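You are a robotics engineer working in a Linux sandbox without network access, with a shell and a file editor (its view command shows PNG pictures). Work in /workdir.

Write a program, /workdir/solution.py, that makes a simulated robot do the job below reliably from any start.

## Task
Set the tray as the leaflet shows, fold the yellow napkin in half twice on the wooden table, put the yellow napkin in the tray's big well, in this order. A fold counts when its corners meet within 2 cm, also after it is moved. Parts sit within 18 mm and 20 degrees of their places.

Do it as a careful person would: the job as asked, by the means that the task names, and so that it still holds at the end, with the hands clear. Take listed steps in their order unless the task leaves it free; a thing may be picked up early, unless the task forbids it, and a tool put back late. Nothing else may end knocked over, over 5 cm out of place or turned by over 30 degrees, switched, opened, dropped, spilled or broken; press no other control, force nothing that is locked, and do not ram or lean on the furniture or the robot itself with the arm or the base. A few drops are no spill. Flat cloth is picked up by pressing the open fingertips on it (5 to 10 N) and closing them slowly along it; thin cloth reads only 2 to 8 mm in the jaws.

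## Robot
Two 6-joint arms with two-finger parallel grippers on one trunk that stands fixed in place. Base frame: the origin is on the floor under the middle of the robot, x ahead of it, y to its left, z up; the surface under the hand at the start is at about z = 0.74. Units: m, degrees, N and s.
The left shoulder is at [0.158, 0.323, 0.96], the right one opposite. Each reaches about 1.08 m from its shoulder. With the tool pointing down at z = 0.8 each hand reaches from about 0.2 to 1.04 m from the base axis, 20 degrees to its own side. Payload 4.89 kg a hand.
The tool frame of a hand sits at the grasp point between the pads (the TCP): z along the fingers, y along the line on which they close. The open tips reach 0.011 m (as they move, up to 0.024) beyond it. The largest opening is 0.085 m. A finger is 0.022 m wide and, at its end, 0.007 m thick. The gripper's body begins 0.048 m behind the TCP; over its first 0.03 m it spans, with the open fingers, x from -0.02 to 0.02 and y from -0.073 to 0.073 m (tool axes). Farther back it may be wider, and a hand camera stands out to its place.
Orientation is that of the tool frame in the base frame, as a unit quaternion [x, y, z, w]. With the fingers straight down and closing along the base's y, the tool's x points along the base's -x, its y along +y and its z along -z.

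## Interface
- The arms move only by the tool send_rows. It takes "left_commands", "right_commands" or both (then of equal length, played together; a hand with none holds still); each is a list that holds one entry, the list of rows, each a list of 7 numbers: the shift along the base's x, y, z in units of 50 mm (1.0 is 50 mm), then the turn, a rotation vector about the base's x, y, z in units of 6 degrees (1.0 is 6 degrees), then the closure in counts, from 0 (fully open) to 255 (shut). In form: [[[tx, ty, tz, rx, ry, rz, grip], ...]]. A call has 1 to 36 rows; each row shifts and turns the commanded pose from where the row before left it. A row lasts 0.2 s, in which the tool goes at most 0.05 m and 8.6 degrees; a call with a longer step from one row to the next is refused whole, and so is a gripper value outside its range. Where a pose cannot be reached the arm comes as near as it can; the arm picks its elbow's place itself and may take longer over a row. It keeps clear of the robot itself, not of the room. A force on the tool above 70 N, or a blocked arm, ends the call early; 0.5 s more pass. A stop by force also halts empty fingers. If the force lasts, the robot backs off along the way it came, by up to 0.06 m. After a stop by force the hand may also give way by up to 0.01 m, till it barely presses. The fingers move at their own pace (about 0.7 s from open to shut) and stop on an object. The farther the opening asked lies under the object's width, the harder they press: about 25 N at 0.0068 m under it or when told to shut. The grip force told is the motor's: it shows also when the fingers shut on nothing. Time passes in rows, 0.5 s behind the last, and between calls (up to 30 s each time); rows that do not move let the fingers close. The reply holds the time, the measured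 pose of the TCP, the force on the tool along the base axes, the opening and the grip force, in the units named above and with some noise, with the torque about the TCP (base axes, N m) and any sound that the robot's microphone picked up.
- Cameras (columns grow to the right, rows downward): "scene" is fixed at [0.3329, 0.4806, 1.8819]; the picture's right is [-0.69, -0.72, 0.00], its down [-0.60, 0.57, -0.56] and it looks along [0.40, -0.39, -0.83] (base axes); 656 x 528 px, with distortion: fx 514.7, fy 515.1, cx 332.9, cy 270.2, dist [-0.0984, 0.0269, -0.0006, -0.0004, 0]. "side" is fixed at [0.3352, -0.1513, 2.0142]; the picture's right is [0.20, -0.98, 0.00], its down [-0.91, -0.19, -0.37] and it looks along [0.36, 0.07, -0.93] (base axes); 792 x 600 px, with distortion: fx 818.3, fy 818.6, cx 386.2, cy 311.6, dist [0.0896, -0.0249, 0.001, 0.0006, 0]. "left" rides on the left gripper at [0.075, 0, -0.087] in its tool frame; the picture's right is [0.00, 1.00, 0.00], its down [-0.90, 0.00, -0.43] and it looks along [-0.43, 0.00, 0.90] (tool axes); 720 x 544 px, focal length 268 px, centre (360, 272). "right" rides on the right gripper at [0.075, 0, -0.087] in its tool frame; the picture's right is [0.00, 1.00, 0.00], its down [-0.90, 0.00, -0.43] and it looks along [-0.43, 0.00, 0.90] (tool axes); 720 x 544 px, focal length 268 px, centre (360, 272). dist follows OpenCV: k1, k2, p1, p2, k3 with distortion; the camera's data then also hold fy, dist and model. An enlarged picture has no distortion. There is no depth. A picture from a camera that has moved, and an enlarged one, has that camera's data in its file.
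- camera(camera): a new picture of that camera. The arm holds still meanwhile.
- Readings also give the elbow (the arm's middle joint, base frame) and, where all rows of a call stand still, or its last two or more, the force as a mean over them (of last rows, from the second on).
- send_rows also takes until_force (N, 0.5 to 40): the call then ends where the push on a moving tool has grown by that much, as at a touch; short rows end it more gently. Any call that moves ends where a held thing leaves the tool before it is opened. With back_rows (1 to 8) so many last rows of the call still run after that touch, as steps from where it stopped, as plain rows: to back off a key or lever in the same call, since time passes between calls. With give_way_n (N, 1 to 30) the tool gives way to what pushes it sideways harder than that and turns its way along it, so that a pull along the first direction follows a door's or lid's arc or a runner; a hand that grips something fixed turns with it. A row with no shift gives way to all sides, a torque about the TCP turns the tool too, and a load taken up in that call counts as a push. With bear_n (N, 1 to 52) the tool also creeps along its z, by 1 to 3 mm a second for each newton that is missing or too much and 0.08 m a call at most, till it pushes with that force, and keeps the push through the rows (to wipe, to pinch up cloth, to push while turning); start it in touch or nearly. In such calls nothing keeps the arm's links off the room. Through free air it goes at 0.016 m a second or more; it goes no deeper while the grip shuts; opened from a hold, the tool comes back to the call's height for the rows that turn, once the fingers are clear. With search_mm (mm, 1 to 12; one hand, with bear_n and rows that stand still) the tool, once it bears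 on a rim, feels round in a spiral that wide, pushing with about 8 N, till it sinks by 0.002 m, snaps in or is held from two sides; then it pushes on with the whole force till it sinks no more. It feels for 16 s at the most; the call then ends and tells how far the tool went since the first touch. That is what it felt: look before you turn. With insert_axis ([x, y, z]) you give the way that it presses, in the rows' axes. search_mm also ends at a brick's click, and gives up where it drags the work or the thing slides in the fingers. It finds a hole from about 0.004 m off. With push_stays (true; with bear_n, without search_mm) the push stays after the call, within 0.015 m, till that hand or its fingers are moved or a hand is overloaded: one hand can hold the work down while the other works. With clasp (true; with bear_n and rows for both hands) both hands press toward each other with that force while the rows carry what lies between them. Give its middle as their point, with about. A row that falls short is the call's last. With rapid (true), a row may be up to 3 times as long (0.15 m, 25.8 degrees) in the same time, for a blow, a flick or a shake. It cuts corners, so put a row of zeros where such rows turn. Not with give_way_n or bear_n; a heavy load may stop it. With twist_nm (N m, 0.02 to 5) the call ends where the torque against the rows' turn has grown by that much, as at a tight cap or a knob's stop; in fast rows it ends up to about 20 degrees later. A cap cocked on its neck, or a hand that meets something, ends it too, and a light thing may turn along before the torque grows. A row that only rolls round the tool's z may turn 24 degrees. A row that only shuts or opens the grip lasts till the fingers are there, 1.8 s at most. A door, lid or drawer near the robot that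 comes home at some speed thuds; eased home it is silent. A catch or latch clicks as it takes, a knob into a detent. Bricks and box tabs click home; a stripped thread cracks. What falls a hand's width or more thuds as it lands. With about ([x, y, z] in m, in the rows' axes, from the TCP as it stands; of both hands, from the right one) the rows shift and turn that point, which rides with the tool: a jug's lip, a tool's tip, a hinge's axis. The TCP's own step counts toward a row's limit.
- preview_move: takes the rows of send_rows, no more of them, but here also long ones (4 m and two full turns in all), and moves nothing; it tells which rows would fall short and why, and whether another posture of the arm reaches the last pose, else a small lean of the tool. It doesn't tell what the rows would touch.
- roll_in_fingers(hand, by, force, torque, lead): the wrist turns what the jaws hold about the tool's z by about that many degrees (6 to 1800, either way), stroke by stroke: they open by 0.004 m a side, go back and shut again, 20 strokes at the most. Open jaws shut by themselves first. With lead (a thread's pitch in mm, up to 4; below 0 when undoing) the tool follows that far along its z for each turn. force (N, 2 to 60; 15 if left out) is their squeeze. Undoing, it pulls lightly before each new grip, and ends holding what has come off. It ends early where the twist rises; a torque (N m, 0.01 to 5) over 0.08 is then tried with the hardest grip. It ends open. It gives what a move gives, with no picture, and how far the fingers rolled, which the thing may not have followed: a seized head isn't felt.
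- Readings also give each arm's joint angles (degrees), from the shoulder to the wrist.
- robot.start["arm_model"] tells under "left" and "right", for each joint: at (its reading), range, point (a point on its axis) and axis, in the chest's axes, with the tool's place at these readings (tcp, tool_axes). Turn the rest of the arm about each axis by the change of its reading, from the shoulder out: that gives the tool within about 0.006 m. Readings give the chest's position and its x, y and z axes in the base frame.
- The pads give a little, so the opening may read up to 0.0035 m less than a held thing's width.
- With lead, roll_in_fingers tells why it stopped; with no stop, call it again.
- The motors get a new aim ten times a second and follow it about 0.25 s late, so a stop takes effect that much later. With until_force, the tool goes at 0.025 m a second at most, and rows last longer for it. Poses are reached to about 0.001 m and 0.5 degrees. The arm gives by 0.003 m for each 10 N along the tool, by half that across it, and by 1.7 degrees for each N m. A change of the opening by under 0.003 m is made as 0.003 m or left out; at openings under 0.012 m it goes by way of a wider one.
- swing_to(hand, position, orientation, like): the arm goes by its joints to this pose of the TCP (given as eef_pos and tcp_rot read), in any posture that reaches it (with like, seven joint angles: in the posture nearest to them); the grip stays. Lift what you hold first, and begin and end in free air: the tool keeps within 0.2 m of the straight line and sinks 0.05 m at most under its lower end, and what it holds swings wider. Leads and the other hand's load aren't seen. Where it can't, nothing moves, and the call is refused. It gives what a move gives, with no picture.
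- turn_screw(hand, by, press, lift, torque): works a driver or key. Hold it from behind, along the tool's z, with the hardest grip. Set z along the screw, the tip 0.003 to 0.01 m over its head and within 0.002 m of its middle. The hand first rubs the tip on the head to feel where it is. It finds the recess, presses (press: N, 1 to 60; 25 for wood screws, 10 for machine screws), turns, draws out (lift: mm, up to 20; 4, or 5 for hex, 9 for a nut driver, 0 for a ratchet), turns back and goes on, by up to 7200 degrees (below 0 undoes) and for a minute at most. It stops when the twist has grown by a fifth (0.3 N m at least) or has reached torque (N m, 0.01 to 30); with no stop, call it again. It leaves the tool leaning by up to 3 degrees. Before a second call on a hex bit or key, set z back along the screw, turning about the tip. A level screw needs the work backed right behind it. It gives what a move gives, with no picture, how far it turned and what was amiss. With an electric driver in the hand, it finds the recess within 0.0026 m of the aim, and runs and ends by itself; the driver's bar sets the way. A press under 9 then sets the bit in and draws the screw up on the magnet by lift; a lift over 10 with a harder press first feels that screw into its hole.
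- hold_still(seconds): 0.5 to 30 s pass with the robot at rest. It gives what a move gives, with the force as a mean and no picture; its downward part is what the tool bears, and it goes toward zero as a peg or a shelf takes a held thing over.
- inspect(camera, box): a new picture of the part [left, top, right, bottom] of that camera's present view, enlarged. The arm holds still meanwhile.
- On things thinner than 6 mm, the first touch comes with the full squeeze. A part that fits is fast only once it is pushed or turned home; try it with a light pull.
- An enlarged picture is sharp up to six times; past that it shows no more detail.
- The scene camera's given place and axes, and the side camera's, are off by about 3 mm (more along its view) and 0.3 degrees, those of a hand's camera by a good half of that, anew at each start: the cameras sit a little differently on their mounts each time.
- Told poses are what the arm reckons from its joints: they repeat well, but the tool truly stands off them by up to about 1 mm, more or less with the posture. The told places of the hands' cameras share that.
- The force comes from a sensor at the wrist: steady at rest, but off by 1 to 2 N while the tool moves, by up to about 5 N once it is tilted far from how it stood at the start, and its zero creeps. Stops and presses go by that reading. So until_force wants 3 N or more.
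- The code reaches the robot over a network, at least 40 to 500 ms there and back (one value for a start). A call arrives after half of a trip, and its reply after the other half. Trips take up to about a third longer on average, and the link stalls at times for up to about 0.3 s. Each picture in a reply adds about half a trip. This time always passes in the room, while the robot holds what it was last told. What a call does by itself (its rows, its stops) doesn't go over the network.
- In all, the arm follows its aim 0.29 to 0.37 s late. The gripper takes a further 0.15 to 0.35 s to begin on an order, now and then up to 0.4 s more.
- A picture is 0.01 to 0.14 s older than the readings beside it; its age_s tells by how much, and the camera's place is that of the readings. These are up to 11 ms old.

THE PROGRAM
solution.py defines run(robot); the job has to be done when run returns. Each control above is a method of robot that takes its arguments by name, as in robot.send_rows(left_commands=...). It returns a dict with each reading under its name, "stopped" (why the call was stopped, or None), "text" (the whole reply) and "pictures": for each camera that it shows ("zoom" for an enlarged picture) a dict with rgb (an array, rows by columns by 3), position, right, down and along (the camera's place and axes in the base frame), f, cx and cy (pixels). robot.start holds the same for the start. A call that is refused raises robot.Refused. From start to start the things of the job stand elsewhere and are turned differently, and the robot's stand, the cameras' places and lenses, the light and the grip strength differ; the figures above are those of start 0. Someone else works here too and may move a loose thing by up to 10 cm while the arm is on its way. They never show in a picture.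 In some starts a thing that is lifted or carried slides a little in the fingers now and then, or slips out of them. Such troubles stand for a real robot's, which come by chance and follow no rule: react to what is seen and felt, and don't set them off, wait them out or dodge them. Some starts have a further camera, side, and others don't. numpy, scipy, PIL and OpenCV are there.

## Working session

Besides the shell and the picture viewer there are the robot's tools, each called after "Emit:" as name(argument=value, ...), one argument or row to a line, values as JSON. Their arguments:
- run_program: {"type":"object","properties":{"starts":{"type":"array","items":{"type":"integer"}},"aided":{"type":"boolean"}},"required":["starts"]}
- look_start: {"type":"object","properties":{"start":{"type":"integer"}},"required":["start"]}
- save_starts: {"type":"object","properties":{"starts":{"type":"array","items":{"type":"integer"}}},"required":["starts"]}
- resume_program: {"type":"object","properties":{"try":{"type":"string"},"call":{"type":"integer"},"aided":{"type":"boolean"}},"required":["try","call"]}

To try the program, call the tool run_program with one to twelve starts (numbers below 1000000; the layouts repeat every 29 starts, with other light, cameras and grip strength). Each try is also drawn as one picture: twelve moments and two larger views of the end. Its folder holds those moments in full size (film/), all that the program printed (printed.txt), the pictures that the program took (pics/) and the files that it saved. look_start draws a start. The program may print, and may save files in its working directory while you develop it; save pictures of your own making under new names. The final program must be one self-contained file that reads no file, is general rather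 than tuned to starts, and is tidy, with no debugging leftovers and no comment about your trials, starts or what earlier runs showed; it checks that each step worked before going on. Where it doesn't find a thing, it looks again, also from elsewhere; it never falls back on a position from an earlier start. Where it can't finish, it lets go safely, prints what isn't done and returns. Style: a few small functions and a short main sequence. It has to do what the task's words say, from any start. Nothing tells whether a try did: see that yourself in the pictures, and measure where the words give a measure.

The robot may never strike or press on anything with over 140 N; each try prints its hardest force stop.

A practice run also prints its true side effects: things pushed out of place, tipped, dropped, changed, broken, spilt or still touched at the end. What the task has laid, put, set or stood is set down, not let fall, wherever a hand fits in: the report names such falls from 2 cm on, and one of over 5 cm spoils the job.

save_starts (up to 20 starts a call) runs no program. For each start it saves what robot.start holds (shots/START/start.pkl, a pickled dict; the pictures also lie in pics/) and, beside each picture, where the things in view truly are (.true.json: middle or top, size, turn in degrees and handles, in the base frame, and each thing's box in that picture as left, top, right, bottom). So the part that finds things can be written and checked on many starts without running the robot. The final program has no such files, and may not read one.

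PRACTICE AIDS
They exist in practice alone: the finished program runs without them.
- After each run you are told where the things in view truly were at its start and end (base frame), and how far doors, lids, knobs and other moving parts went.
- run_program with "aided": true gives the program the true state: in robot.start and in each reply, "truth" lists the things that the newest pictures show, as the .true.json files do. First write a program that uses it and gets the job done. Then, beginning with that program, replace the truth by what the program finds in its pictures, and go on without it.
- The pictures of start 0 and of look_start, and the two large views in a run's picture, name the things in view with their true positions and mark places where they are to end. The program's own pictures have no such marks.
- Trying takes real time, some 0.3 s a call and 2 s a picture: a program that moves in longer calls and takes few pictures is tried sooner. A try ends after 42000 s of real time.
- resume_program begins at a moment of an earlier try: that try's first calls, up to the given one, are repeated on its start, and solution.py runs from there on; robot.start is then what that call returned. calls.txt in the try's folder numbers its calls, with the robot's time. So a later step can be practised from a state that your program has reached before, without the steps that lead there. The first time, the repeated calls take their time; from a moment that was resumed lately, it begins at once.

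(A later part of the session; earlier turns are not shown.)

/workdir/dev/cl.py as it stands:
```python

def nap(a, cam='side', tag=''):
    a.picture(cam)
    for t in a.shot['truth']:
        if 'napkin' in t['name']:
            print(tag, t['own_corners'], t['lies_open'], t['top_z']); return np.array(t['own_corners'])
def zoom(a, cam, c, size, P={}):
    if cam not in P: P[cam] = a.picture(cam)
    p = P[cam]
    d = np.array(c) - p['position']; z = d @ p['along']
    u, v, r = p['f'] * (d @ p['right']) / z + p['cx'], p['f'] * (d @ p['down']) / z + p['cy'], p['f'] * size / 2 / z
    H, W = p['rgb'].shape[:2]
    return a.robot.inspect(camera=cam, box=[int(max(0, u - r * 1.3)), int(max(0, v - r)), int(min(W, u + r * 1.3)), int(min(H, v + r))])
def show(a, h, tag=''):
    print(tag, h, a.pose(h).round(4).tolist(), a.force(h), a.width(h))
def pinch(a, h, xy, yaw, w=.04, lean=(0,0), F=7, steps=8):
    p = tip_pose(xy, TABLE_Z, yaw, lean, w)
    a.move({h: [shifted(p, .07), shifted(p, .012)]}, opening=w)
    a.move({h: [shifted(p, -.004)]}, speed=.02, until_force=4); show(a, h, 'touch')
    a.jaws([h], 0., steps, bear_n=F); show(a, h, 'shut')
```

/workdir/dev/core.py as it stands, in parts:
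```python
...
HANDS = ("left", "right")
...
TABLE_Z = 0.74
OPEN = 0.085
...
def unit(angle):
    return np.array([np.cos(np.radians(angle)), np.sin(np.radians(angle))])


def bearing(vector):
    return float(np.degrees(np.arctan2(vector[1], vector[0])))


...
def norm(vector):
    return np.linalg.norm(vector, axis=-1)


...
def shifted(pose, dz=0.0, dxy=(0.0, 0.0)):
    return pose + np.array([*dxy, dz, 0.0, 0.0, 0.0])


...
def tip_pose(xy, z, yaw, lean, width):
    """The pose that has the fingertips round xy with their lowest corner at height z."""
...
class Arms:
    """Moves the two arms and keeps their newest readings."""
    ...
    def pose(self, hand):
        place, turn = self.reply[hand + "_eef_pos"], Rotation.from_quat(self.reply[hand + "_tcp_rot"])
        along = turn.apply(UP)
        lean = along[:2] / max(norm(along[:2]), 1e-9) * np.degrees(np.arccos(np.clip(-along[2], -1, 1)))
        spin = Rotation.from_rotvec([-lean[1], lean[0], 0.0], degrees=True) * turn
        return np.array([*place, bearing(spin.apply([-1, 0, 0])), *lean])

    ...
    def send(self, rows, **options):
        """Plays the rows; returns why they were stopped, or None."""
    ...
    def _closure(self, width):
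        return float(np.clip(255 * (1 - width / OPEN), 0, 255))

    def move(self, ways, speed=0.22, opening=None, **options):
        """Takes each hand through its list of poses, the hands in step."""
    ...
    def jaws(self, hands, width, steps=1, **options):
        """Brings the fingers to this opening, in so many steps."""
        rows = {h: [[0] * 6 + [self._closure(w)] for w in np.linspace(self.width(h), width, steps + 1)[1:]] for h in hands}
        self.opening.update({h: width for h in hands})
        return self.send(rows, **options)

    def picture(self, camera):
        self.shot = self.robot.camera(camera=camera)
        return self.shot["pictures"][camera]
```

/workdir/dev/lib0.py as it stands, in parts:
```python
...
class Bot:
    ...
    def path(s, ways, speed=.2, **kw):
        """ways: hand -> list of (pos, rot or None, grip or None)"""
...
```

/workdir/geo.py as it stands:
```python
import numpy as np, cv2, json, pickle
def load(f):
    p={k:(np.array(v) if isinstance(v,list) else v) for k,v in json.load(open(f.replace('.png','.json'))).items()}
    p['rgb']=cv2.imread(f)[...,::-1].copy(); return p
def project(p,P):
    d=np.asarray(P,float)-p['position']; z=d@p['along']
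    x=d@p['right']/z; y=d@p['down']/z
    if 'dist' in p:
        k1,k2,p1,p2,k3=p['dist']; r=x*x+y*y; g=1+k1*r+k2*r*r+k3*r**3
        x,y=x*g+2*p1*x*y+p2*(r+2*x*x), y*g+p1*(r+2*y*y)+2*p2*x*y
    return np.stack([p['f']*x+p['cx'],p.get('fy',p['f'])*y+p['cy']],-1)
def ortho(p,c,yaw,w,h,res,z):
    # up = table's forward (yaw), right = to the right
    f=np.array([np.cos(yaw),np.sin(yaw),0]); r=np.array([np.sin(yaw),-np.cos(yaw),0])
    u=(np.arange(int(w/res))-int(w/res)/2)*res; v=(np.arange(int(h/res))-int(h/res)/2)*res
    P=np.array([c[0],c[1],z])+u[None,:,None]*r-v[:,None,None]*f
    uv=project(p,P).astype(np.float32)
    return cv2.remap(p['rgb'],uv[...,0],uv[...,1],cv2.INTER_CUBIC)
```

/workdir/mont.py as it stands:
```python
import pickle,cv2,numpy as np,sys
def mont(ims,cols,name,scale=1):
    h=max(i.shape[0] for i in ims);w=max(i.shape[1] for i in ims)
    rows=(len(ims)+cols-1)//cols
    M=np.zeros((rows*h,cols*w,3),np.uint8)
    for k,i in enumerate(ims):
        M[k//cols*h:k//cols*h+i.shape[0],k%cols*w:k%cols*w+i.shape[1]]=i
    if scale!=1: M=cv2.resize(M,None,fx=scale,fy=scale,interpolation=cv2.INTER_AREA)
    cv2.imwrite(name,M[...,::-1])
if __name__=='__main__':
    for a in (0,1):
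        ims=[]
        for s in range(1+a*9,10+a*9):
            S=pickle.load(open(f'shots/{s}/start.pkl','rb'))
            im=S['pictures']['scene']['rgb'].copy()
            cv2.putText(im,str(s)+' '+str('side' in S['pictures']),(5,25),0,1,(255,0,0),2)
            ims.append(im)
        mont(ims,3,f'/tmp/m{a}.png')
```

```bash
cd /workdir; cat > last.py <<'E'
import sys,glob,cv2,os
from mont import mont
d=sys.argv[1] if len(sys.argv)>1 and sys.argv[1].startswith('runs') else sorted(glob.glob('runs/*'))[-1]
args=[a for a in sys.argv[1:] if not a.startswith('runs')]
fs=[f for f in sorted(glob.glob(d+'/pics/*.png')) if not os.path.basename(f).startswith('000')]
print(d,[os.path.basename(f)[:-4] for f in fs])
sel=eval(args[0]) if args else fs
ims=[cv2.imread(f)[...,::-1].copy() for f in sel]
for im,f in zip(ims,sel): cv2.putText(im,os.path.basename(f)[:-4],(5,25),0,.8,(255,0,0),2)
cols=int(args[1]) if len(args)>1 else 3
mont(ims,cols,'/tmp/a.png',float(args[2]) if len(args)>2 else .7)
E
python3 last.py
```

```text
runs/006_start0 ['165_right', '171_left', '173_left', '179_right', '181_right', '183_scene', '184_scene', '185_zoom']
```

View /tmp/a.png

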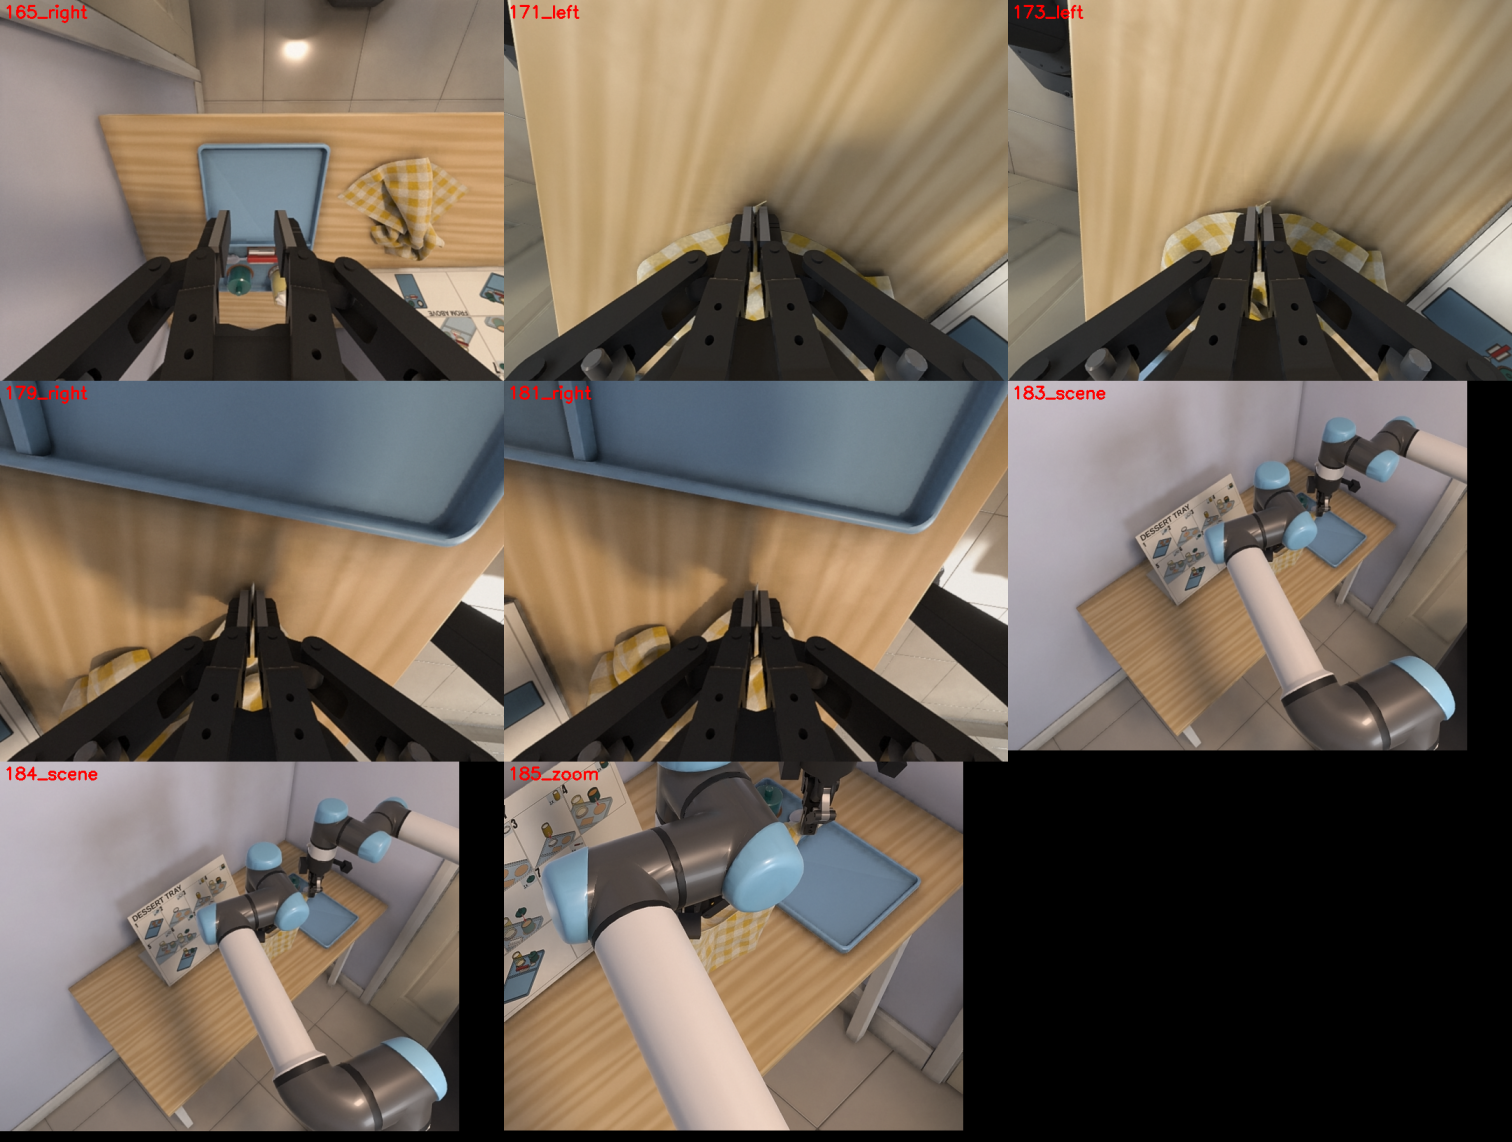

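```bash
cd /workdir; cat > dev/e5.py <<'E'
import time
def both(a, pts, speed=.1, half=.12, yc=0.):
    a.move({h: [np.array([x, yc + k*half, TABLE_Z + .0245 + z, -k*yaw, 0, 0]) for x, z, yaw in pts] for h, k in (('left',1),('right',-1))}, speed=speed)
def view(a, h, xy, tag, z=.93):
    a.move({h: [np.array([xy[0]+.05, xy[1], z, 0,0,0])]}, opening=OPEN); return nap(a, h, tag)
def run(robot):
    t0=time.time()
    a = Arms(robot)
    A, B = np.array([.737,-.022]), np.array([.75,-.274])
    a.move({'left': [np.array([.70,0,.9,-70,0,0])]})
    pinch(a, 'left', A + .026*unit(-70), -70)
    a.move({'right': [np.array([.72,-.28,.9,100,0,0])]})
    pinch(a, 'right', B + .026*unit(100), 100)
    print(time.time()-t0, a.reply['time_s'])
    both(a, [(.72,.30,90)], yc=-.1)
    both(a, [(.64,.30,90),(.62,.275,90)]); nap(a,'side','hang')
    print(time.time()-t0, a.reply['time_s'])
    both(a, [(.66,.245,90),(.88,.04,100),(.905,.005,110)]); C=nap(a,'left','flat'); a.picture('right'); a.picture('side')
    print(time.time()-t0, a.reply['time_s'])
    x0 = C[:2,0].mean()+.018
    both(a, [(.86,.06,90),(x0+.12,.10,90),(x0+.04,.06,70),(x0,.03,45)]); nap(a,'left','over'); a.picture('right')
    both(a, [(x0,.006,45)],speed=.05); nap(a,'left','down')
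    a.jaws(HANDS,.03,4); nap(a,'left','open')
    both(a, [(x0,.08,45)]); nap(a,'left','up')
    a.move({'left':[np.array([.5,.45,.98,0,0,0])]})
    view(a,'right',(.72,0),'fold1'); zoom(a,'scene',[.72,0,.75],.3)
    print(time.time()-t0, a.reply['time_s'])
E
cat dev/core.py dev/cl.py dev/e5.py > solution.py
```

```text
(no output)
```

Emit:
resume_program(
  try="004_start0",
  call=134,
  aided=true,
)

```text
start 0: the program ran to its end; ended at 327 s after 29 calls; force stops 0; side effects: none; picture: runs/007_start0/film.png
truly, at the start (base frame, m): small saucer middle [0.862, 0.045, 0.745], turned 106.0 degrees; small pudding glass middle [0.929, 0.396, 0.774], turned 19.0 degrees; crumb pot middle [0.743, 0.264, 0.757], turned -49.0 degrees; spoon rest middle [0.832, 0.219, 0.746], turned -71.0 degrees; crumb pot lid middle [0.679, 0.119, 0.753], turned -175.0 degrees; red sundae spoon middle [0.897, 0.249, 0.746], turned -88.0 degrees; yellow napkin middle [0.794, -0.132, 0.757], its own corners [[0.835, -0.115, 0.741], [0.862, -0.163, 0.75], [0.75, -0.274, 0.741], [0.737, -0.022, 0.742]], 34% lying open; wooden table top [0.898, -0.095, 0.74], turned -90.0 degrees; tray's big well top [0.753, -0.42, 0.745], turned -90.0 degrees; serving tray middle [0.825, -0.42, 0.749], turned -90.0 degrees
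truly, at the end (base frame, m): small saucer middle [0.955, -0.37, 0.749], turned 76.0 degrees; small pudding glass middle [0.955, -0.371, 0.783], turned 27.0 degrees; crumb pot middle [0.955, -0.47, 0.762], turned -94.0 degrees; spoon rest middle [0.892, -0.42, 0.751], turned -90.0 degrees; crumb pot lid middle [0.955, -0.47, 0.787], turned 144.0 degrees; red sundae spoon middle [0.893, -0.437, 0.76], turned -90.0 degrees; yellow napkin middle [0.727, 0.011, 0.744], its own corners [[0.656, 0.175, 0.741], [0.644, -0.136, 0.741], [0.658, -0.142, 0.75], [0.673, 0.154, 0.75]], 49% lying open; wooden table top [0.898, -0.095, 0.74], turned -90.0 degrees; tray's big well top [0.753, -0.42, 0.745], turned -90.0 degrees; tray leaflet middle [1.037, 0.015, 0.873], turned -89.0 degrees
touch left [0.7461, -0.0467, 0.7641, -69.7962, 0.0, 0.0] [ 0.4 -0.2  1.7] 0.0399
shut left [0.7468, -0.0466, 0.7657, -69.8902, -0.0939, 0.0656] [-1.   0.8  8.1] 0.0021
touch right [0.7455, -0.2487, 0.7637, 99.9781, 0.0, 0.0] [-0.1  0.   0.6] 0.0399
shut right [0.7461, -0.2488, 0.7651, 100.1395, -0.0592, -0.2492] [-1.3  0.4  6.1] 0.0024
221.76246094703674 292.4
hang [[0.587, 0.128, 0.755], [0.662, -0.125, 0.753], [0.619, -0.145, 1.032], [0.614, 0.139, 1.031]] 0.13 1.032
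314.8315579891205 300.2
flat [[0.661, 0.176, 0.741], [0.663, -0.138, 0.741], [0.911, -0.145, 0.763], [0.906, 0.141, 0.76]] 0.76 0.763
391.1471095085144 306.0
over [[0.657, 0.174, 0.741], [0.66, -0.137, 0.741], [0.662, -0.137, 0.785], [0.662, 0.13, 0.784]] 0.48 0.786
down [[0.657, 0.175, 0.741], [0.66, -0.137, 0.74], [0.662, -0.136, 0.763], [0.662, 0.131, 0.759]] 0.48 0.765
open [[0.656, 0.175, 0.741], [0.644, -0.136, 0.741], [0.661, -0.14, 0.746], [0.669, 0.148, 0.757]] 0.49 0.767
up [[0.656, 0.175, 0.741], [0.644, -0.136, 0.741], [0.658, -0.142, 0.75], [0.673, 0.154, 0.75]] 0.49 0.768
fold1 [[0.656, 0.175, 0.741], [0.644, -0.136, 0.741], [0.658, -0.142, 0.75], [0.673, 0.154, 0.75]] 0.49 0.768
532.5140194892883 325.1
```

```bash
cd /workdir; python3 last.py 'fs[1:]' 4 .6
```

```text
runs/007_start0 ['166_right', '179_side', '181_left', '182_right', '183_side', '185_left', '186_right', '189_left', '191_left', '193_left', '196_right', '197_scene', '198_zoom']
```

View /tmp/a.png

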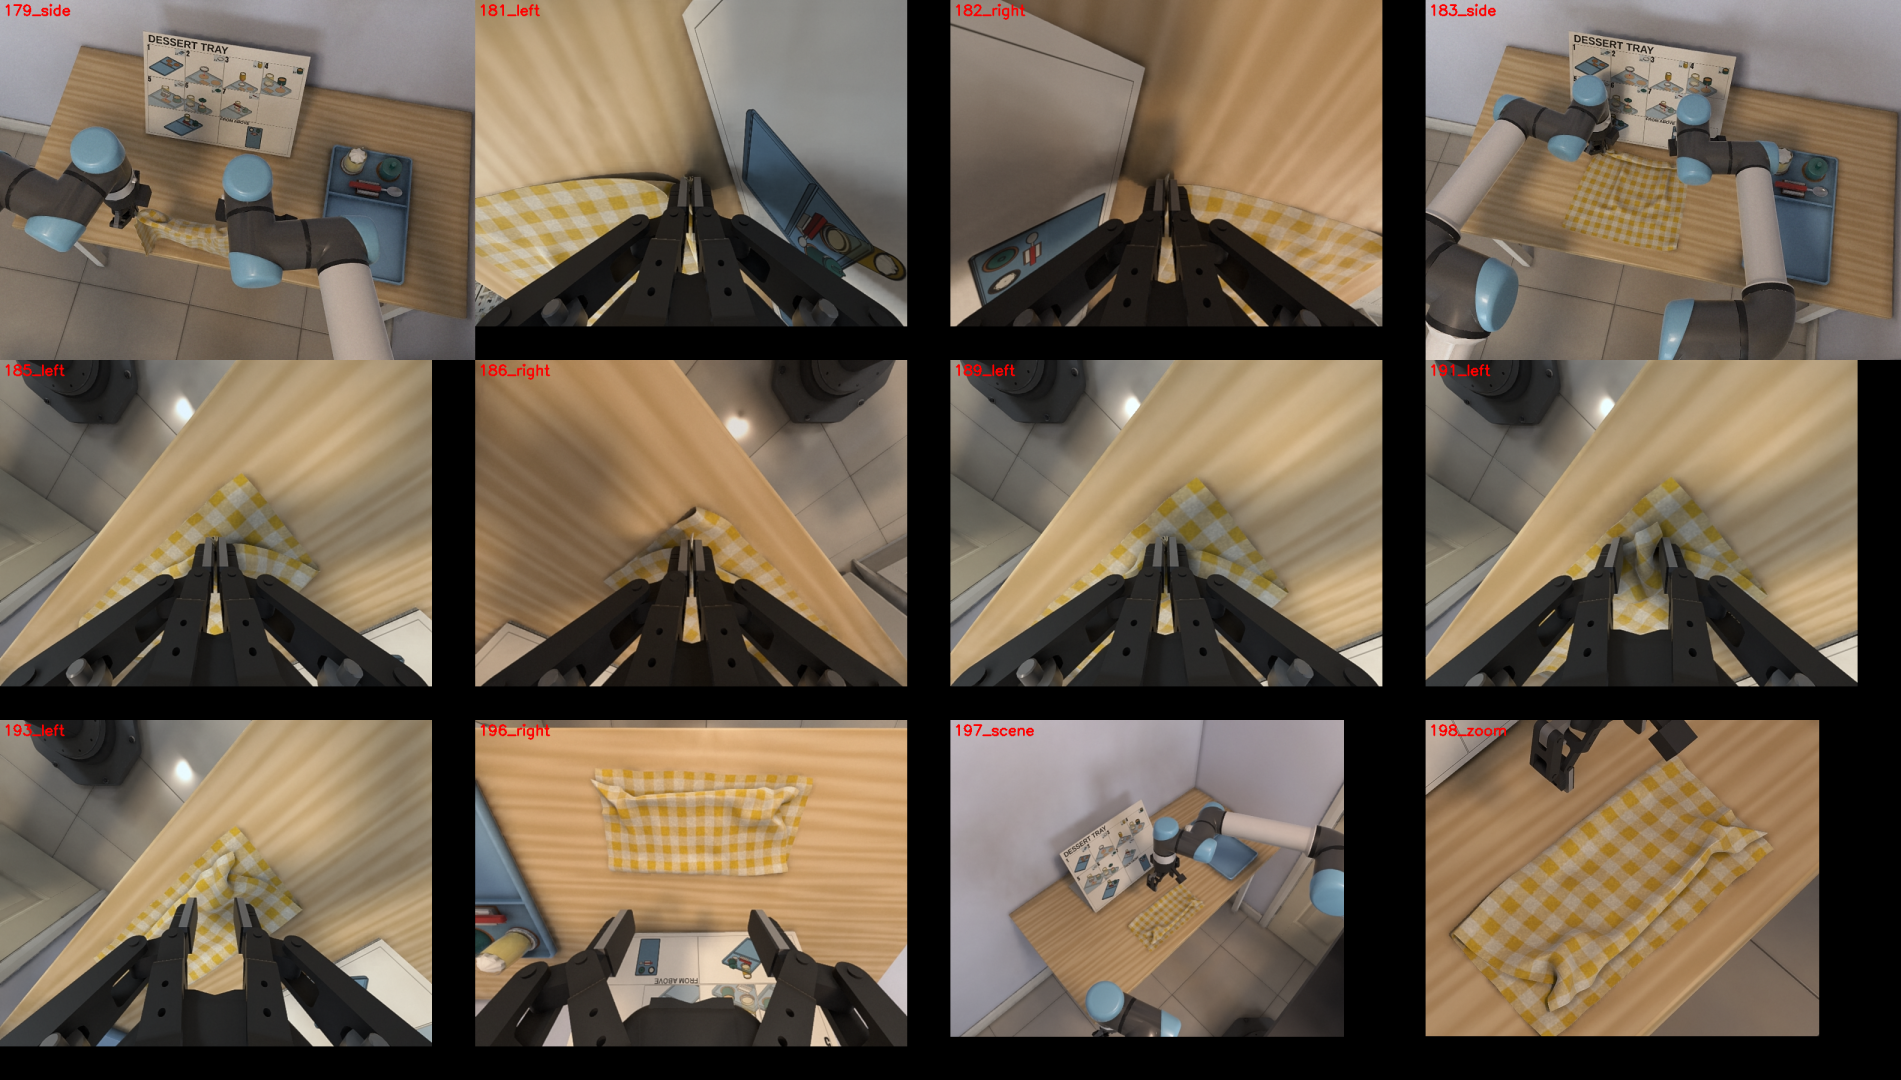

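```bash
cd /workdir; python3 - <<'E'
from geo import *; from mont import mont
d='runs/007_start0/pics/'
ims=[ortho(load(d+'183_side.png'),(.78,0),0,.42,.42,.0007,.742),ortho(load(d+'196_right.png'),(.75,0),0,.42,.42,.0007,.742),load(d+'198_zoom.png')['rgb']]
mont(ims,3,'/tmp/a.png')
E
```

```text
(no output)
```

View /tmp/a.png

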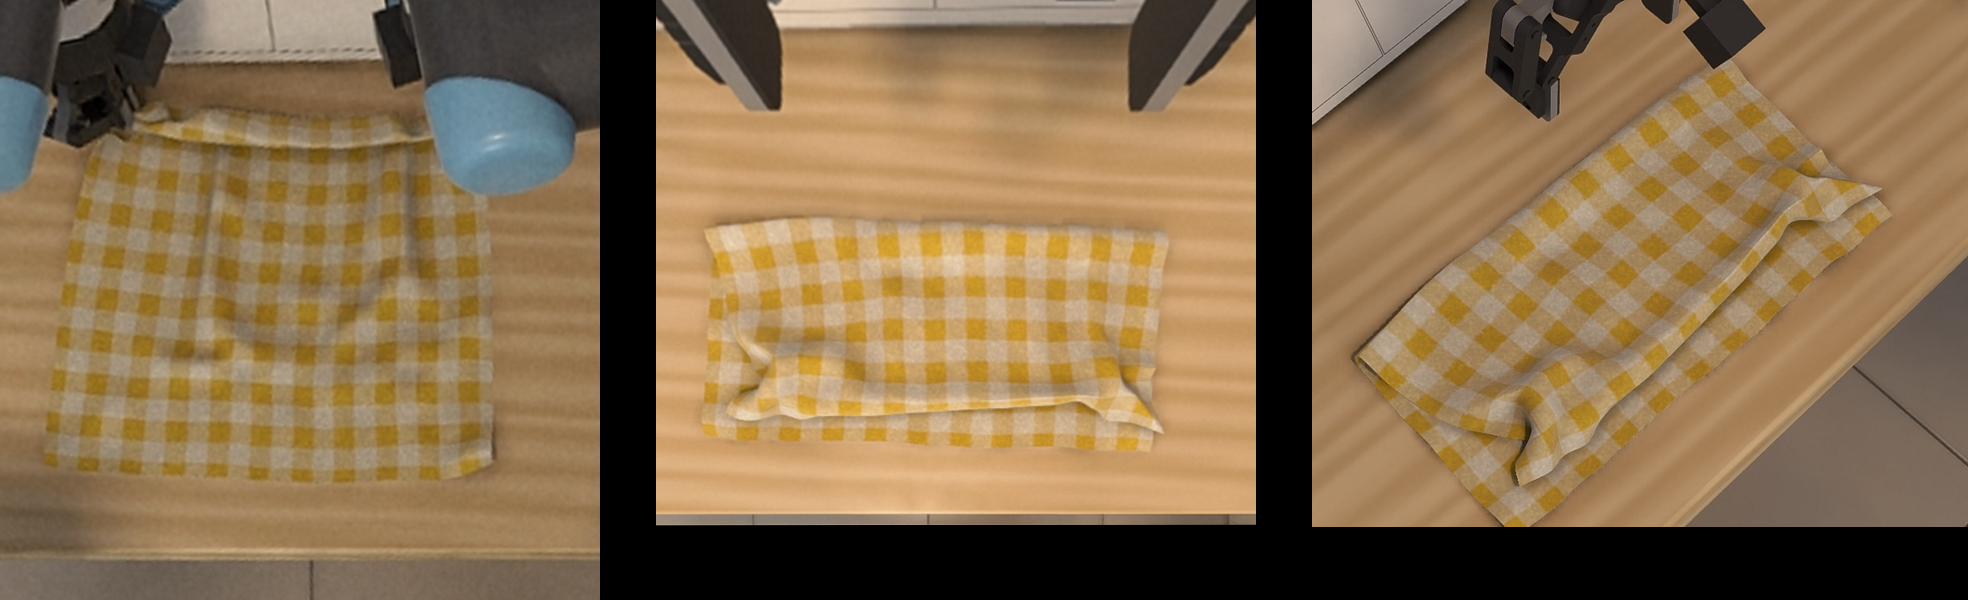

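```bash
cd /workdir; cat >> dev/cl.py <<'E'
def view(a, h, xy, tag, z=.93):
    a.move({h: [np.array([xy[0]+.05, xy[1], z, 0,0,0])]}, opening=OPEN); return nap(a, h, tag)
def pinch2(a, spots, w=.03, F=7, steps=5):
    ps = {h: tip_pose(xy, TABLE_Z, yaw, lean, w) for h, (xy, yaw, lean) in spots.items()}
    a.move({h: [shifted(p, .07), shifted(p, .008)] for h, p in ps.items()}, opening=w)
    for h, p in ps.items():
        a.move({h: [shifted(p, -.004)]}, speed=.02, until_force=4); show(a, h, 'touch')
        a.jaws([h], 0., steps, bear_n=F); show(a, h, 'shut')
def spread(a, h, w, d, F=3, n=4):
    a.opening[h] = w
    a.send({h: [[*(np.array(d)/n/.05), 0,0,0,0, a._closure(w*(i+1)/n)] for i in range(n)]+[[0]*6+[a._closure(w)]]*2}, bear_n=F)
E
cat > dev/e6.py <<'E'
import time
def both(a, pts, speed=.12, half=.1415, yc=0.):
    a.move({h: [np.array([x, yc + k*half, TABLE_Z + .0245 + z, -k*90, 0, 0]) for x, z in pts] for h, k in (('left',1),('right',-1))}, speed=speed)
def run(robot):
    t0=time.time()
    a = Arms(robot)
    A, B = np.array([.737,-.022]), np.array([.75,-.274])
    a.move({'left': [np.array([.70,0.05,.9,-120,0,0])],'right': [np.array([.72,-.28,.9,146,0,0])]})
    pinch2(a, {'left': (A + .014*unit(-121)+.019*unit(-30), -120, (0,0)), 'right': (B + .014*unit(146)+.019*unit(57), 146, (0,0))})
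    nap(a,'left','pinched'); a.picture('right')
    both(a, [(.70,.30)], yc=-.1, half=.135, speed=.18)
    both(a, [(.63,.295)]); nap(a,'side','hang'); show(a,'left'); show(a,'right')
    both(a, [(.65,.265),(.83,.115)]); C=nap(a,'left','half'); a.picture('right'); a.picture('side')
    x0 = C[:2,0].mean()+.034; yc=C[:2,1].mean()
    both(a, [(x0+.10,.085),(x0+.03,.04),(x0,.012),(x0,.005)],yc=yc); nap(a,'left','down'); a.picture('right')
    for h in HANDS:
        spread(a,h,.034,(-.017,0)); show(a,h,'open')
    nap(a,'left','open')
    both(a, [(x0-.017,.06)],yc=yc)
    a.move({'left':[np.array([.5,.45,.98,0,0,0])],'right':[np.array([.77,0,.93,0,0,0])]},opening=OPEN)
    C=nap(a,'right','fold1'); zoom(a,'scene',[.72,0,.75],.3)
    print(time.time()-t0, a.reply['time_s'])
    # fold 2: right end over to the left end
    src=C[[1,2],:2].mean(0); dst=C[[0,3],:2].mean(0); d=bearing(dst-src); n=unit(d-90)
    pinch2(a, {'right': (src+.075*n+.024*unit(d), d-90, (0,0))}, w=.036)
    nap(a,'right','pinched')
    P=lambda s,z: np.array([*(dst+.075*n-s*unit(d)), TABLE_Z+.0245+z, d-90,0,0])
    a.move({'right':[P(.26,.05),P(.16,.09),P(.08,.05),P(.042,.018),P(.042,.008)]},speed=.12); nap(a,'right','down')
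    spread(a,'right',.04,.02*unit(d)); show(a,'right','open')
    a.move({'right':[P(.022,.06)]})
    view(a,'right',dst+.075*n-.08*unit(d),'fold2',.88);zoom(a,'scene',[.72,0.08,.75],.25)
    print(time.time()-t0, a.reply['time_s'])
E
cat dev/core.py dev/cl.py dev/e6.py > solution.py
```

```text
(no output)
```

Emit:
resume_program(
  try="004_start0",
  call=134,
  aided=true,
)

```text
start 0: the program ran to its end; ended at 331 s after 37 calls; force stops 0; side effects: none; picture: runs/008_start0/film.png
truly, at the start (base frame, m): small saucer middle [0.862, 0.045, 0.745], turned 106.0 degrees; small pudding glass middle [0.929, 0.396, 0.774], turned 19.0 degrees; crumb pot middle [0.743, 0.264, 0.757], turned -49.0 degrees; spoon rest middle [0.832, 0.219, 0.746], turned -71.0 degrees; crumb pot lid middle [0.679, 0.119, 0.753], turned -175.0 degrees; red sundae spoon middle [0.897, 0.249, 0.746], turned -88.0 degrees; yellow napkin middle [0.794, -0.132, 0.757], its own corners [[0.835, -0.115, 0.741], [0.862, -0.163, 0.75], [0.75, -0.274, 0.741], [0.737, -0.022, 0.742]], 34% lying open; wooden table top [0.898, -0.095, 0.74], turned -90.0 degrees; tray's big well top [0.753, -0.42, 0.745], turned -90.0 degrees; serving tray middle [0.825, -0.42, 0.749], turned -90.0 degrees
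truly, at the end (base frame, m): small pudding glass middle [0.955, -0.371, 0.783], turned 27.0 degrees; crumb pot middle [0.955, -0.47, 0.762], turned -94.0 degrees; spoon rest middle [0.892, -0.42, 0.751], turned -90.0 degrees; crumb pot lid middle [0.955, -0.47, 0.787], turned 144.0 degrees; red sundae spoon middle [0.893, -0.437, 0.76], turned -90.0 degrees; yellow napkin middle [0.701, 0.067, 0.748], its own corners [[0.612, 0.156, 0.744], [0.711, -0.068, 0.741], [0.684, 0.061, 0.744], [0.654, 0.154, 0.745]], 30% lying open; wooden table top [0.898, -0.095, 0.74], turned -90.0 degrees; tray leaflet middle [1.037, 0.015, 0.873], turned -89.0 degrees
touch left [0.7468, -0.0431, 0.7652, -119.9985, -0.0573, 0.0992] [0.  0.  1.8] 0.03
shut left [0.7469, -0.043, 0.7658, -119.9985, 0.3704, -0.1831] [ 0.5 -0.5  5.8] 0.006
touch right [0.749, -0.2505, 0.7648, 146.064, -0.2952, 0.2098] [0.  0.1 0.5] 0.03
shut right [0.7489, -0.2506, 0.7653, 146.064, -0.1857, 0.1764] [-2.2 -0.2  7.9] 0.0021
pinched [[0.835, -0.115, 0.741], [0.862, -0.163, 0.751], [0.76, -0.258, 0.74], [0.742, -0.031, 0.74]] 0.32 0.799
hang [[0.61, 0.159, 0.759], [0.652, -0.135, 0.746], [0.63, -0.152, 1.033], [0.62, 0.147, 1.032]] 0.08 1.047
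 left [0.6296, 0.14, 1.0599, -90.1621, 0.0814, 0.243] [ 0.3 -0.4  0.4] 0.0021
 right [0.6302, -0.1409, 1.0597, 89.5951, 0.2432, 0.0801] [ 0.9  0.1 -0.1] 0.0021
half [[0.62, 0.158, 0.741], [0.658, -0.138, 0.741], [0.83, -0.152, 0.853], [0.821, 0.149, 0.851]] 0.63 0.866
down [[0.61, 0.156, 0.741], [0.661, -0.137, 0.741], [0.672, -0.141, 0.743], [0.663, 0.159, 0.742]] 0.47 0.762
open left [0.6562, 0.152, 0.7684, -90.1621, -0.1621, 0.0002] [ 0.4 -0.1  0.6] 0.0336
open right [0.656, -0.1314, 0.7679, 90.1621, -0.3244, 0.1616] [-0.1 -0.1 -0.3] 0.0336
open [[0.604, 0.154, 0.746], [0.661, -0.137, 0.741], [0.668, -0.143, 0.741], [0.645, 0.155, 0.743]] 0.47 0.76
fold1 [[0.604, 0.154, 0.745], [0.661, -0.137, 0.741], [0.668, -0.143, 0.741], [0.645, 0.156, 0.743]] 0.47 0.76
413.89014983177185 310.6
touch right [0.7356, -0.1065, 0.7648, 7.6815, 0.1066, 0.122] [0.4 0.4 1.5] 0.0369
shut right [0.7365, -0.1058, 0.7656, 7.5672, 0.2362, -0.0992] [0.5 1.1 6.1] 0.0021
pinched [[0.61, 0.151, 0.745], [0.668, -0.139, 0.741], [0.681, -0.15, 0.741], [0.652, 0.149, 0.744]] 0.45 0.763
down [[0.612, 0.156, 0.745], [0.701, -0.068, 0.741], [0.682, 0.058, 0.743], [0.654, 0.154, 0.745]] 0.29 0.784
open right [0.7, 0.1431, 0.7679, 8.1467, -0.0163, 0.2287] [0.1 0.  0.3] 0.0399
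fold2 [[0.612, 0.156, 0.744], [0.711, -0.068, 0.741], [0.684, 0.061, 0.744], [0.654, 0.154, 0.745]] 0.3 0.778
563.392420053482 329.5
```

```bash
cd /workdir; python3 last.py '[f for f in fs[1:] if "scene" not in f]' 4 .6
```

```text
runs/008_start0 ['166_right', '174_left', '175_right', '178_side', '181_left', '182_right', '183_side', '185_left', '186_right', '189_left', '192_right', '193_scene', '194_zoom', '198_right', '200_right', '205_right', '206_zoom']
```

View /tmp/a.png

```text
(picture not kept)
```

```bash
cd /workdir; cat >> dev/cl.py <<'E'
def sweep_pose(edge, inward, yaw, pitch, w, out, roll):
    """edge: point on the cloth's edge; inward: bearing into the cloth"""
    n = unit(inward)
    p = tip_pose(edge + (w/2-out)*n, TABLE_Z, yaw, pitch*unit(yaw) + roll*n, w)
    return p
def sweep(a, h, p, inward, w, F=7, n=6):
    a.move({h: [shifted(p, -.004)]}, speed=.02, until_force=4); show(a, h, 'touch')
    d = unit(inward)*w/2; a.opening[h] = 0.
    a.send({h: [[0]*6+[a._closure(w)]]+[[*(d/n/.05), 0,0,0,0, a._closure(w*(1-(i+1)/n))] for i in range(n)]}, bear_n=F); show(a, h, 'shut')
def press_open(a, hs, w, d, n=4):
    for h in hs:
        a.move({h: [shifted(a.pose(h), -.014)]}, speed=.02, until_force=4); show(a,h,'land')
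    for h in hs: a.opening[h] = w
    a.send({h: [[*(np.array(d)/n/.05), -.002/n/.05,0,0,0, a._closure(w*(i+1)/n)] for i in range(n)] for h in hs})
    for h in hs: show(a,h,'open')
E
cat > dev/e7.py <<'E'
import time
def both(a, pts, speed=.12, half=.1415, yc=0.03):
    a.move({h: [np.array([x, yc + k*half, TABLE_Z + .0245 + z, -k*90, 0, 0]) for x, z in pts] for h, k in (('left',1),('right',-1))}, speed=speed)
def run(robot):
    t0=time.time()
    a = Arms(robot)
    A, B = np.array([.737,-.022]), np.array([.75,-.274])
    a.move({'left': [np.array([.70,0.05,.9,-120,0,0])],'right': [np.array([.72,-.28,.9,146,0,0])]})
    pinch2(a, {'left': (A + .014*unit(-121)+.019*unit(-30), -120, (0,0)), 'right': (B + .014*unit(146)+.019*unit(57), 146, (0,0))})
    both(a, [(.70,.30),(.55,.30),(.56,.19)], yc=-.05, half=.14, speed=.2)
    both(a, [(.76,.2),(.79,.19),(.82,.125)]); C=nap(a,'left','half'); a.picture('right'); a.picture('side')
    x0 = C[:2,0].mean()+.034; yc=C[:2,1].mean()
    both(a, [(x0+.10,.085),(x0+.03,.04),(x0,.012),(x0,.008)],yc=yc); nap(a,'left','down')
    press_open(a,HANDS,.036,(-.018,0))
    both(a, [(x0-.017,.1)],yc=yc)
    C=nap(a,'right','fold1'); zoom(a,'side',[.72,0.03,.75],.3)
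    print(time.time()-t0, a.reply['time_s'])
    src=C[[0,3],:2].mean(0); dst=C[[1,2],:2].mean(0); d=bearing(dst-src); n=unit(d+90)
    edge = src + min((C[[0,3],:2]-src)@unit(d))*unit(d)
    near = edge + (max((C[[0,3],:2]-src)@n)+.014)*n; far = edge+.14*n
    W=.042
    P = {'right': sweep_pose(near, d, d+90, 22, W, .008, 3), 'left': sweep_pose(far, d, d-90, 0, W, .008, 3)}
    a.move({'right':[np.array([.58,-.1,.9,0,22,0])],'left':[shifted(P['left'],.1)]},opening=W)
    a.move({h:[shifted(P[h],.06),shifted(P[h],.008)] for h in HANDS}); show(a,'left'); show(a,'right'); a.picture('right'); a.picture('left')
    for h in HANDS: sweep(a,h,P[h],d,W)
    nap(a,'right','pinched'); a.picture('left')
    Q={h:a.pose(h) for h in HANDS}; L=norm(dst-src)-.068
    a.move({h:[shifted(Q[h],.04,.03*unit(d))] for h in HANDS},speed=.1); nap(a,'right','lifted'); a.picture('left'); show(a,'left'); show(a,'right')
    a.move({h:[shifted(Q[h],z,s*unit(d)) for s,z in ((L/2,.095),(L-.04,.045),(L,.018),(L,.01))] for h in HANDS},speed=.12); nap(a,'right','down'); a.picture('left')
    press_open(a,HANDS,.036,.018*unit(d))
    a.move({h:[shifted(a.pose(h),.08)] for h in HANDS})
    a.move({'left':[np.array([.5,.45,.98,0,0,0])]})
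    view(a,'right',dst+.075*n-.08*unit(d),'fold2',.88);zoom(a,'scene',[.72,-0.05,.75],.25)
    print(time.time()-t0, a.reply['time_s'])
E
cat dev/core.py dev/cl.py dev/e7.py > solution.py
```

```text
(no output)
```

Emit:
resume_program(
  try="004_start0",
  call=134,
  aided=true,
)

```text
start 0: the program ran to its end; ended at 349 s after 45 calls; force stops 0; side effects: none; picture: runs/009_start0/film.png
truly, at the start (base frame, m): small saucer middle [0.862, 0.045, 0.745], turned 106.0 degrees; small pudding glass middle [0.929, 0.396, 0.774], turned 19.0 degrees; crumb pot middle [0.743, 0.264, 0.757], turned -49.0 degrees; spoon rest middle [0.832, 0.219, 0.746], turned -71.0 degrees; crumb pot lid middle [0.679, 0.119, 0.753], turned -175.0 degrees; red sundae spoon middle [0.897, 0.249, 0.746], turned -88.0 degrees; yellow napkin middle [0.794, -0.132, 0.757], its own corners [[0.835, -0.115, 0.741], [0.862, -0.163, 0.75], [0.75, -0.274, 0.741], [0.737, -0.022, 0.742]], 34% lying open; wooden table top [0.898, -0.095, 0.74], turned -90.0 degrees; tray's big well top [0.753, -0.42, 0.745], turned -90.0 degrees; serving tray middle [0.825, -0.42, 0.749], turned -90.0 degrees
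truly, at the end (base frame, m): small saucer middle [0.955, -0.37, 0.749], turned 76.0 degrees; small pudding glass middle [0.955, -0.371, 0.783], turned 27.0 degrees; crumb pot middle [0.955, -0.47, 0.762], turned -94.0 degrees; spoon rest middle [0.892, -0.42, 0.751], turned -90.0 degrees; crumb pot lid middle [0.955, -0.47, 0.787], turned 144.0 degrees; red sundae spoon middle [0.893, -0.437, 0.76], turned -90.0 degrees; yellow napkin middle [0.722, -0.023, 0.743], its own corners [[0.661, -0.064, 0.755], [0.639, -0.102, 0.741], [0.648, -0.105, 0.741], [0.665, -0.09, 0.759]], 27% lying open; wooden table top [0.898, -0.095, 0.74], turned -90.0 degrees; tray's big well top [0.753, -0.42, 0.745], turned -90.0 degrees; tray leaflet middle [1.037, 0.015, 0.873], turned -89.0 degrees; serving tray middle [0.825, -0.42, 0.749], turned -90.0 degrees
t [0.7465, -0.0433, 0.7652, -120.2544, 0.2135, -0.1417] [-0.2  0.1  1.5] 0.03
shut left [0.7467, -0.0432, 0.7657, -119.7428, 0.1407, 0.2141] [ 0.4 -0.6  5.9] 0.006
touch right [0.749, -0.2507, 0.7648, 145.7019, 0.1094, -0.0338] [-0.1  0.5  0.4] 0.03
shut right [0.7495, -0.2502, 0.7653, 145.7019, 0.1094, -0.0338] [-2.3  0.   8.3] 0.0048
half [[0.664, 0.205, 0.741], [0.639, -0.101, 0.741], [0.82, -0.121, 0.858], [0.809, 0.179, 0.863]] 0.56 0.876
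down [[0.652, 0.209, 0.741], [0.638, -0.098, 0.741], [0.686, -0.098, 0.743], [0.675, 0.2, 0.746]] 0.5 0.759
land left [0.6858, 0.1933, 0.7665, -90.081, -0.0812, -0.2429] [ 0.2 -0.1  2.6] 0.0015
land right [0.6861, -0.0891, 0.7713, 89.8379, 0.2435, 0.2428] [0.2 0.6 0.9] 0.0015
open left [0.6681, 0.1926, 0.7652, -90.081, -0.0002, -0.3239] [1.3 0.5 1.5] 0.036
open right [0.6686, -0.0899, 0.7687, 89.8379, 0.2435, 0.2428] [ 0.3  0.3 -0.4] 0.036
fold1 [[0.645, 0.208, 0.741], [0.638, -0.098, 0.741], [0.668, -0.098, 0.747], [0.65, 0.202, 0.746]] 0.5 0.759
398.32696890830994 308.8
 left [0.7879, 0.198, 0.7719, -178.625, 0.2621, -2.7465] [0.3 0.3 1. ] 0.042
 right [0.6575, 0.197, 0.7739, 0.9345, 22.1634, -2.3566] [ 0.7 -1.2 -1.1] 0.042
touch left [0.7877, 0.198, 0.764, -178.7395, 0.1448, -2.7481] [ 0.1 -0.1  1.7] 0.042
shut left [0.7891, 0.1782, 0.7655, -178.8541, 0.3723, -2.8605] [0.  2.3 6. ] 0.0036
touch right [0.6577, 0.1964, 0.7657, 0.9345, 22.1634, -2.3566] [ 1.  -1.1 -0.7] 0.042
shut right [0.6598, 0.1765, 0.7667, 0.8177, 22.3865, -2.4922] [0.6 1.6 6.9] 0.0027
pinched [[0.658, 0.176, 0.741], [0.64, -0.098, 0.741], [0.67, -0.098, 0.748], [0.663, 0.176, 0.745]] 0.46 0.759
lifted [[0.658, 0.144, 0.775], [0.639, -0.098, 0.741], [0.669, -0.098, 0.747], [0.663, 0.144, 0.78]] 0.41 0.796
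 left [0.7898, 0.1475, 0.8048, -178.8541, 0.2578, -2.8616] [-0.2  0.3  0. ] 0.0036
 right [0.6602, 0.145, 0.8013, 0.8177, 22.0501, -2.7262] [ 0.6 -0.6 -1.9] 0.0027
down [[0.662, -0.059, 0.751], [0.639, -0.098, 0.741], [0.657, -0.1, 0.743], [0.666, -0.059, 0.756]] 0.26 0.767
land left [0.7938, -0.0568, 0.7678, -178.8541, 0.2578, -2.8616] [0.4 0.1 1.8] 0.0036
land right [0.6642, -0.0583, 0.7694, 0.9345, 22.3882, -2.3541] [ 0.6 -1.3  0.6] 0.0027
open left [0.7941, -0.0747, 0.7665, -178.8541, 0.2566, -2.7471] [-0.2  1.   1.5] 0.0363
open right [0.664, -0.0764, 0.7681, 0.9345, 22.3876, -2.2389] [1.  0.  1.3] 0.036
fold2 [[0.661, -0.064, 0.755], [0.639, -0.102, 0.741], [0.648, -0.105, 0.741], [0.665, -0.09, 0.759]] 0.27 0.759
751.3051030635834 347.6
```

```bash
cd /workdir; python3 last.py '[f for f in fs[1:] if "scene" not in f]' 4 .55
```

```text
runs/009_start0 ['166_right', '177_left', '178_right', '179_side', '181_left', '186_right', '187_side', '188_zoom', '192_right', '193_left', '198_right', '199_left', '201_right', '202_left', '205_right', '206_left', '213_right', '214_scene', '215_zoom']
```

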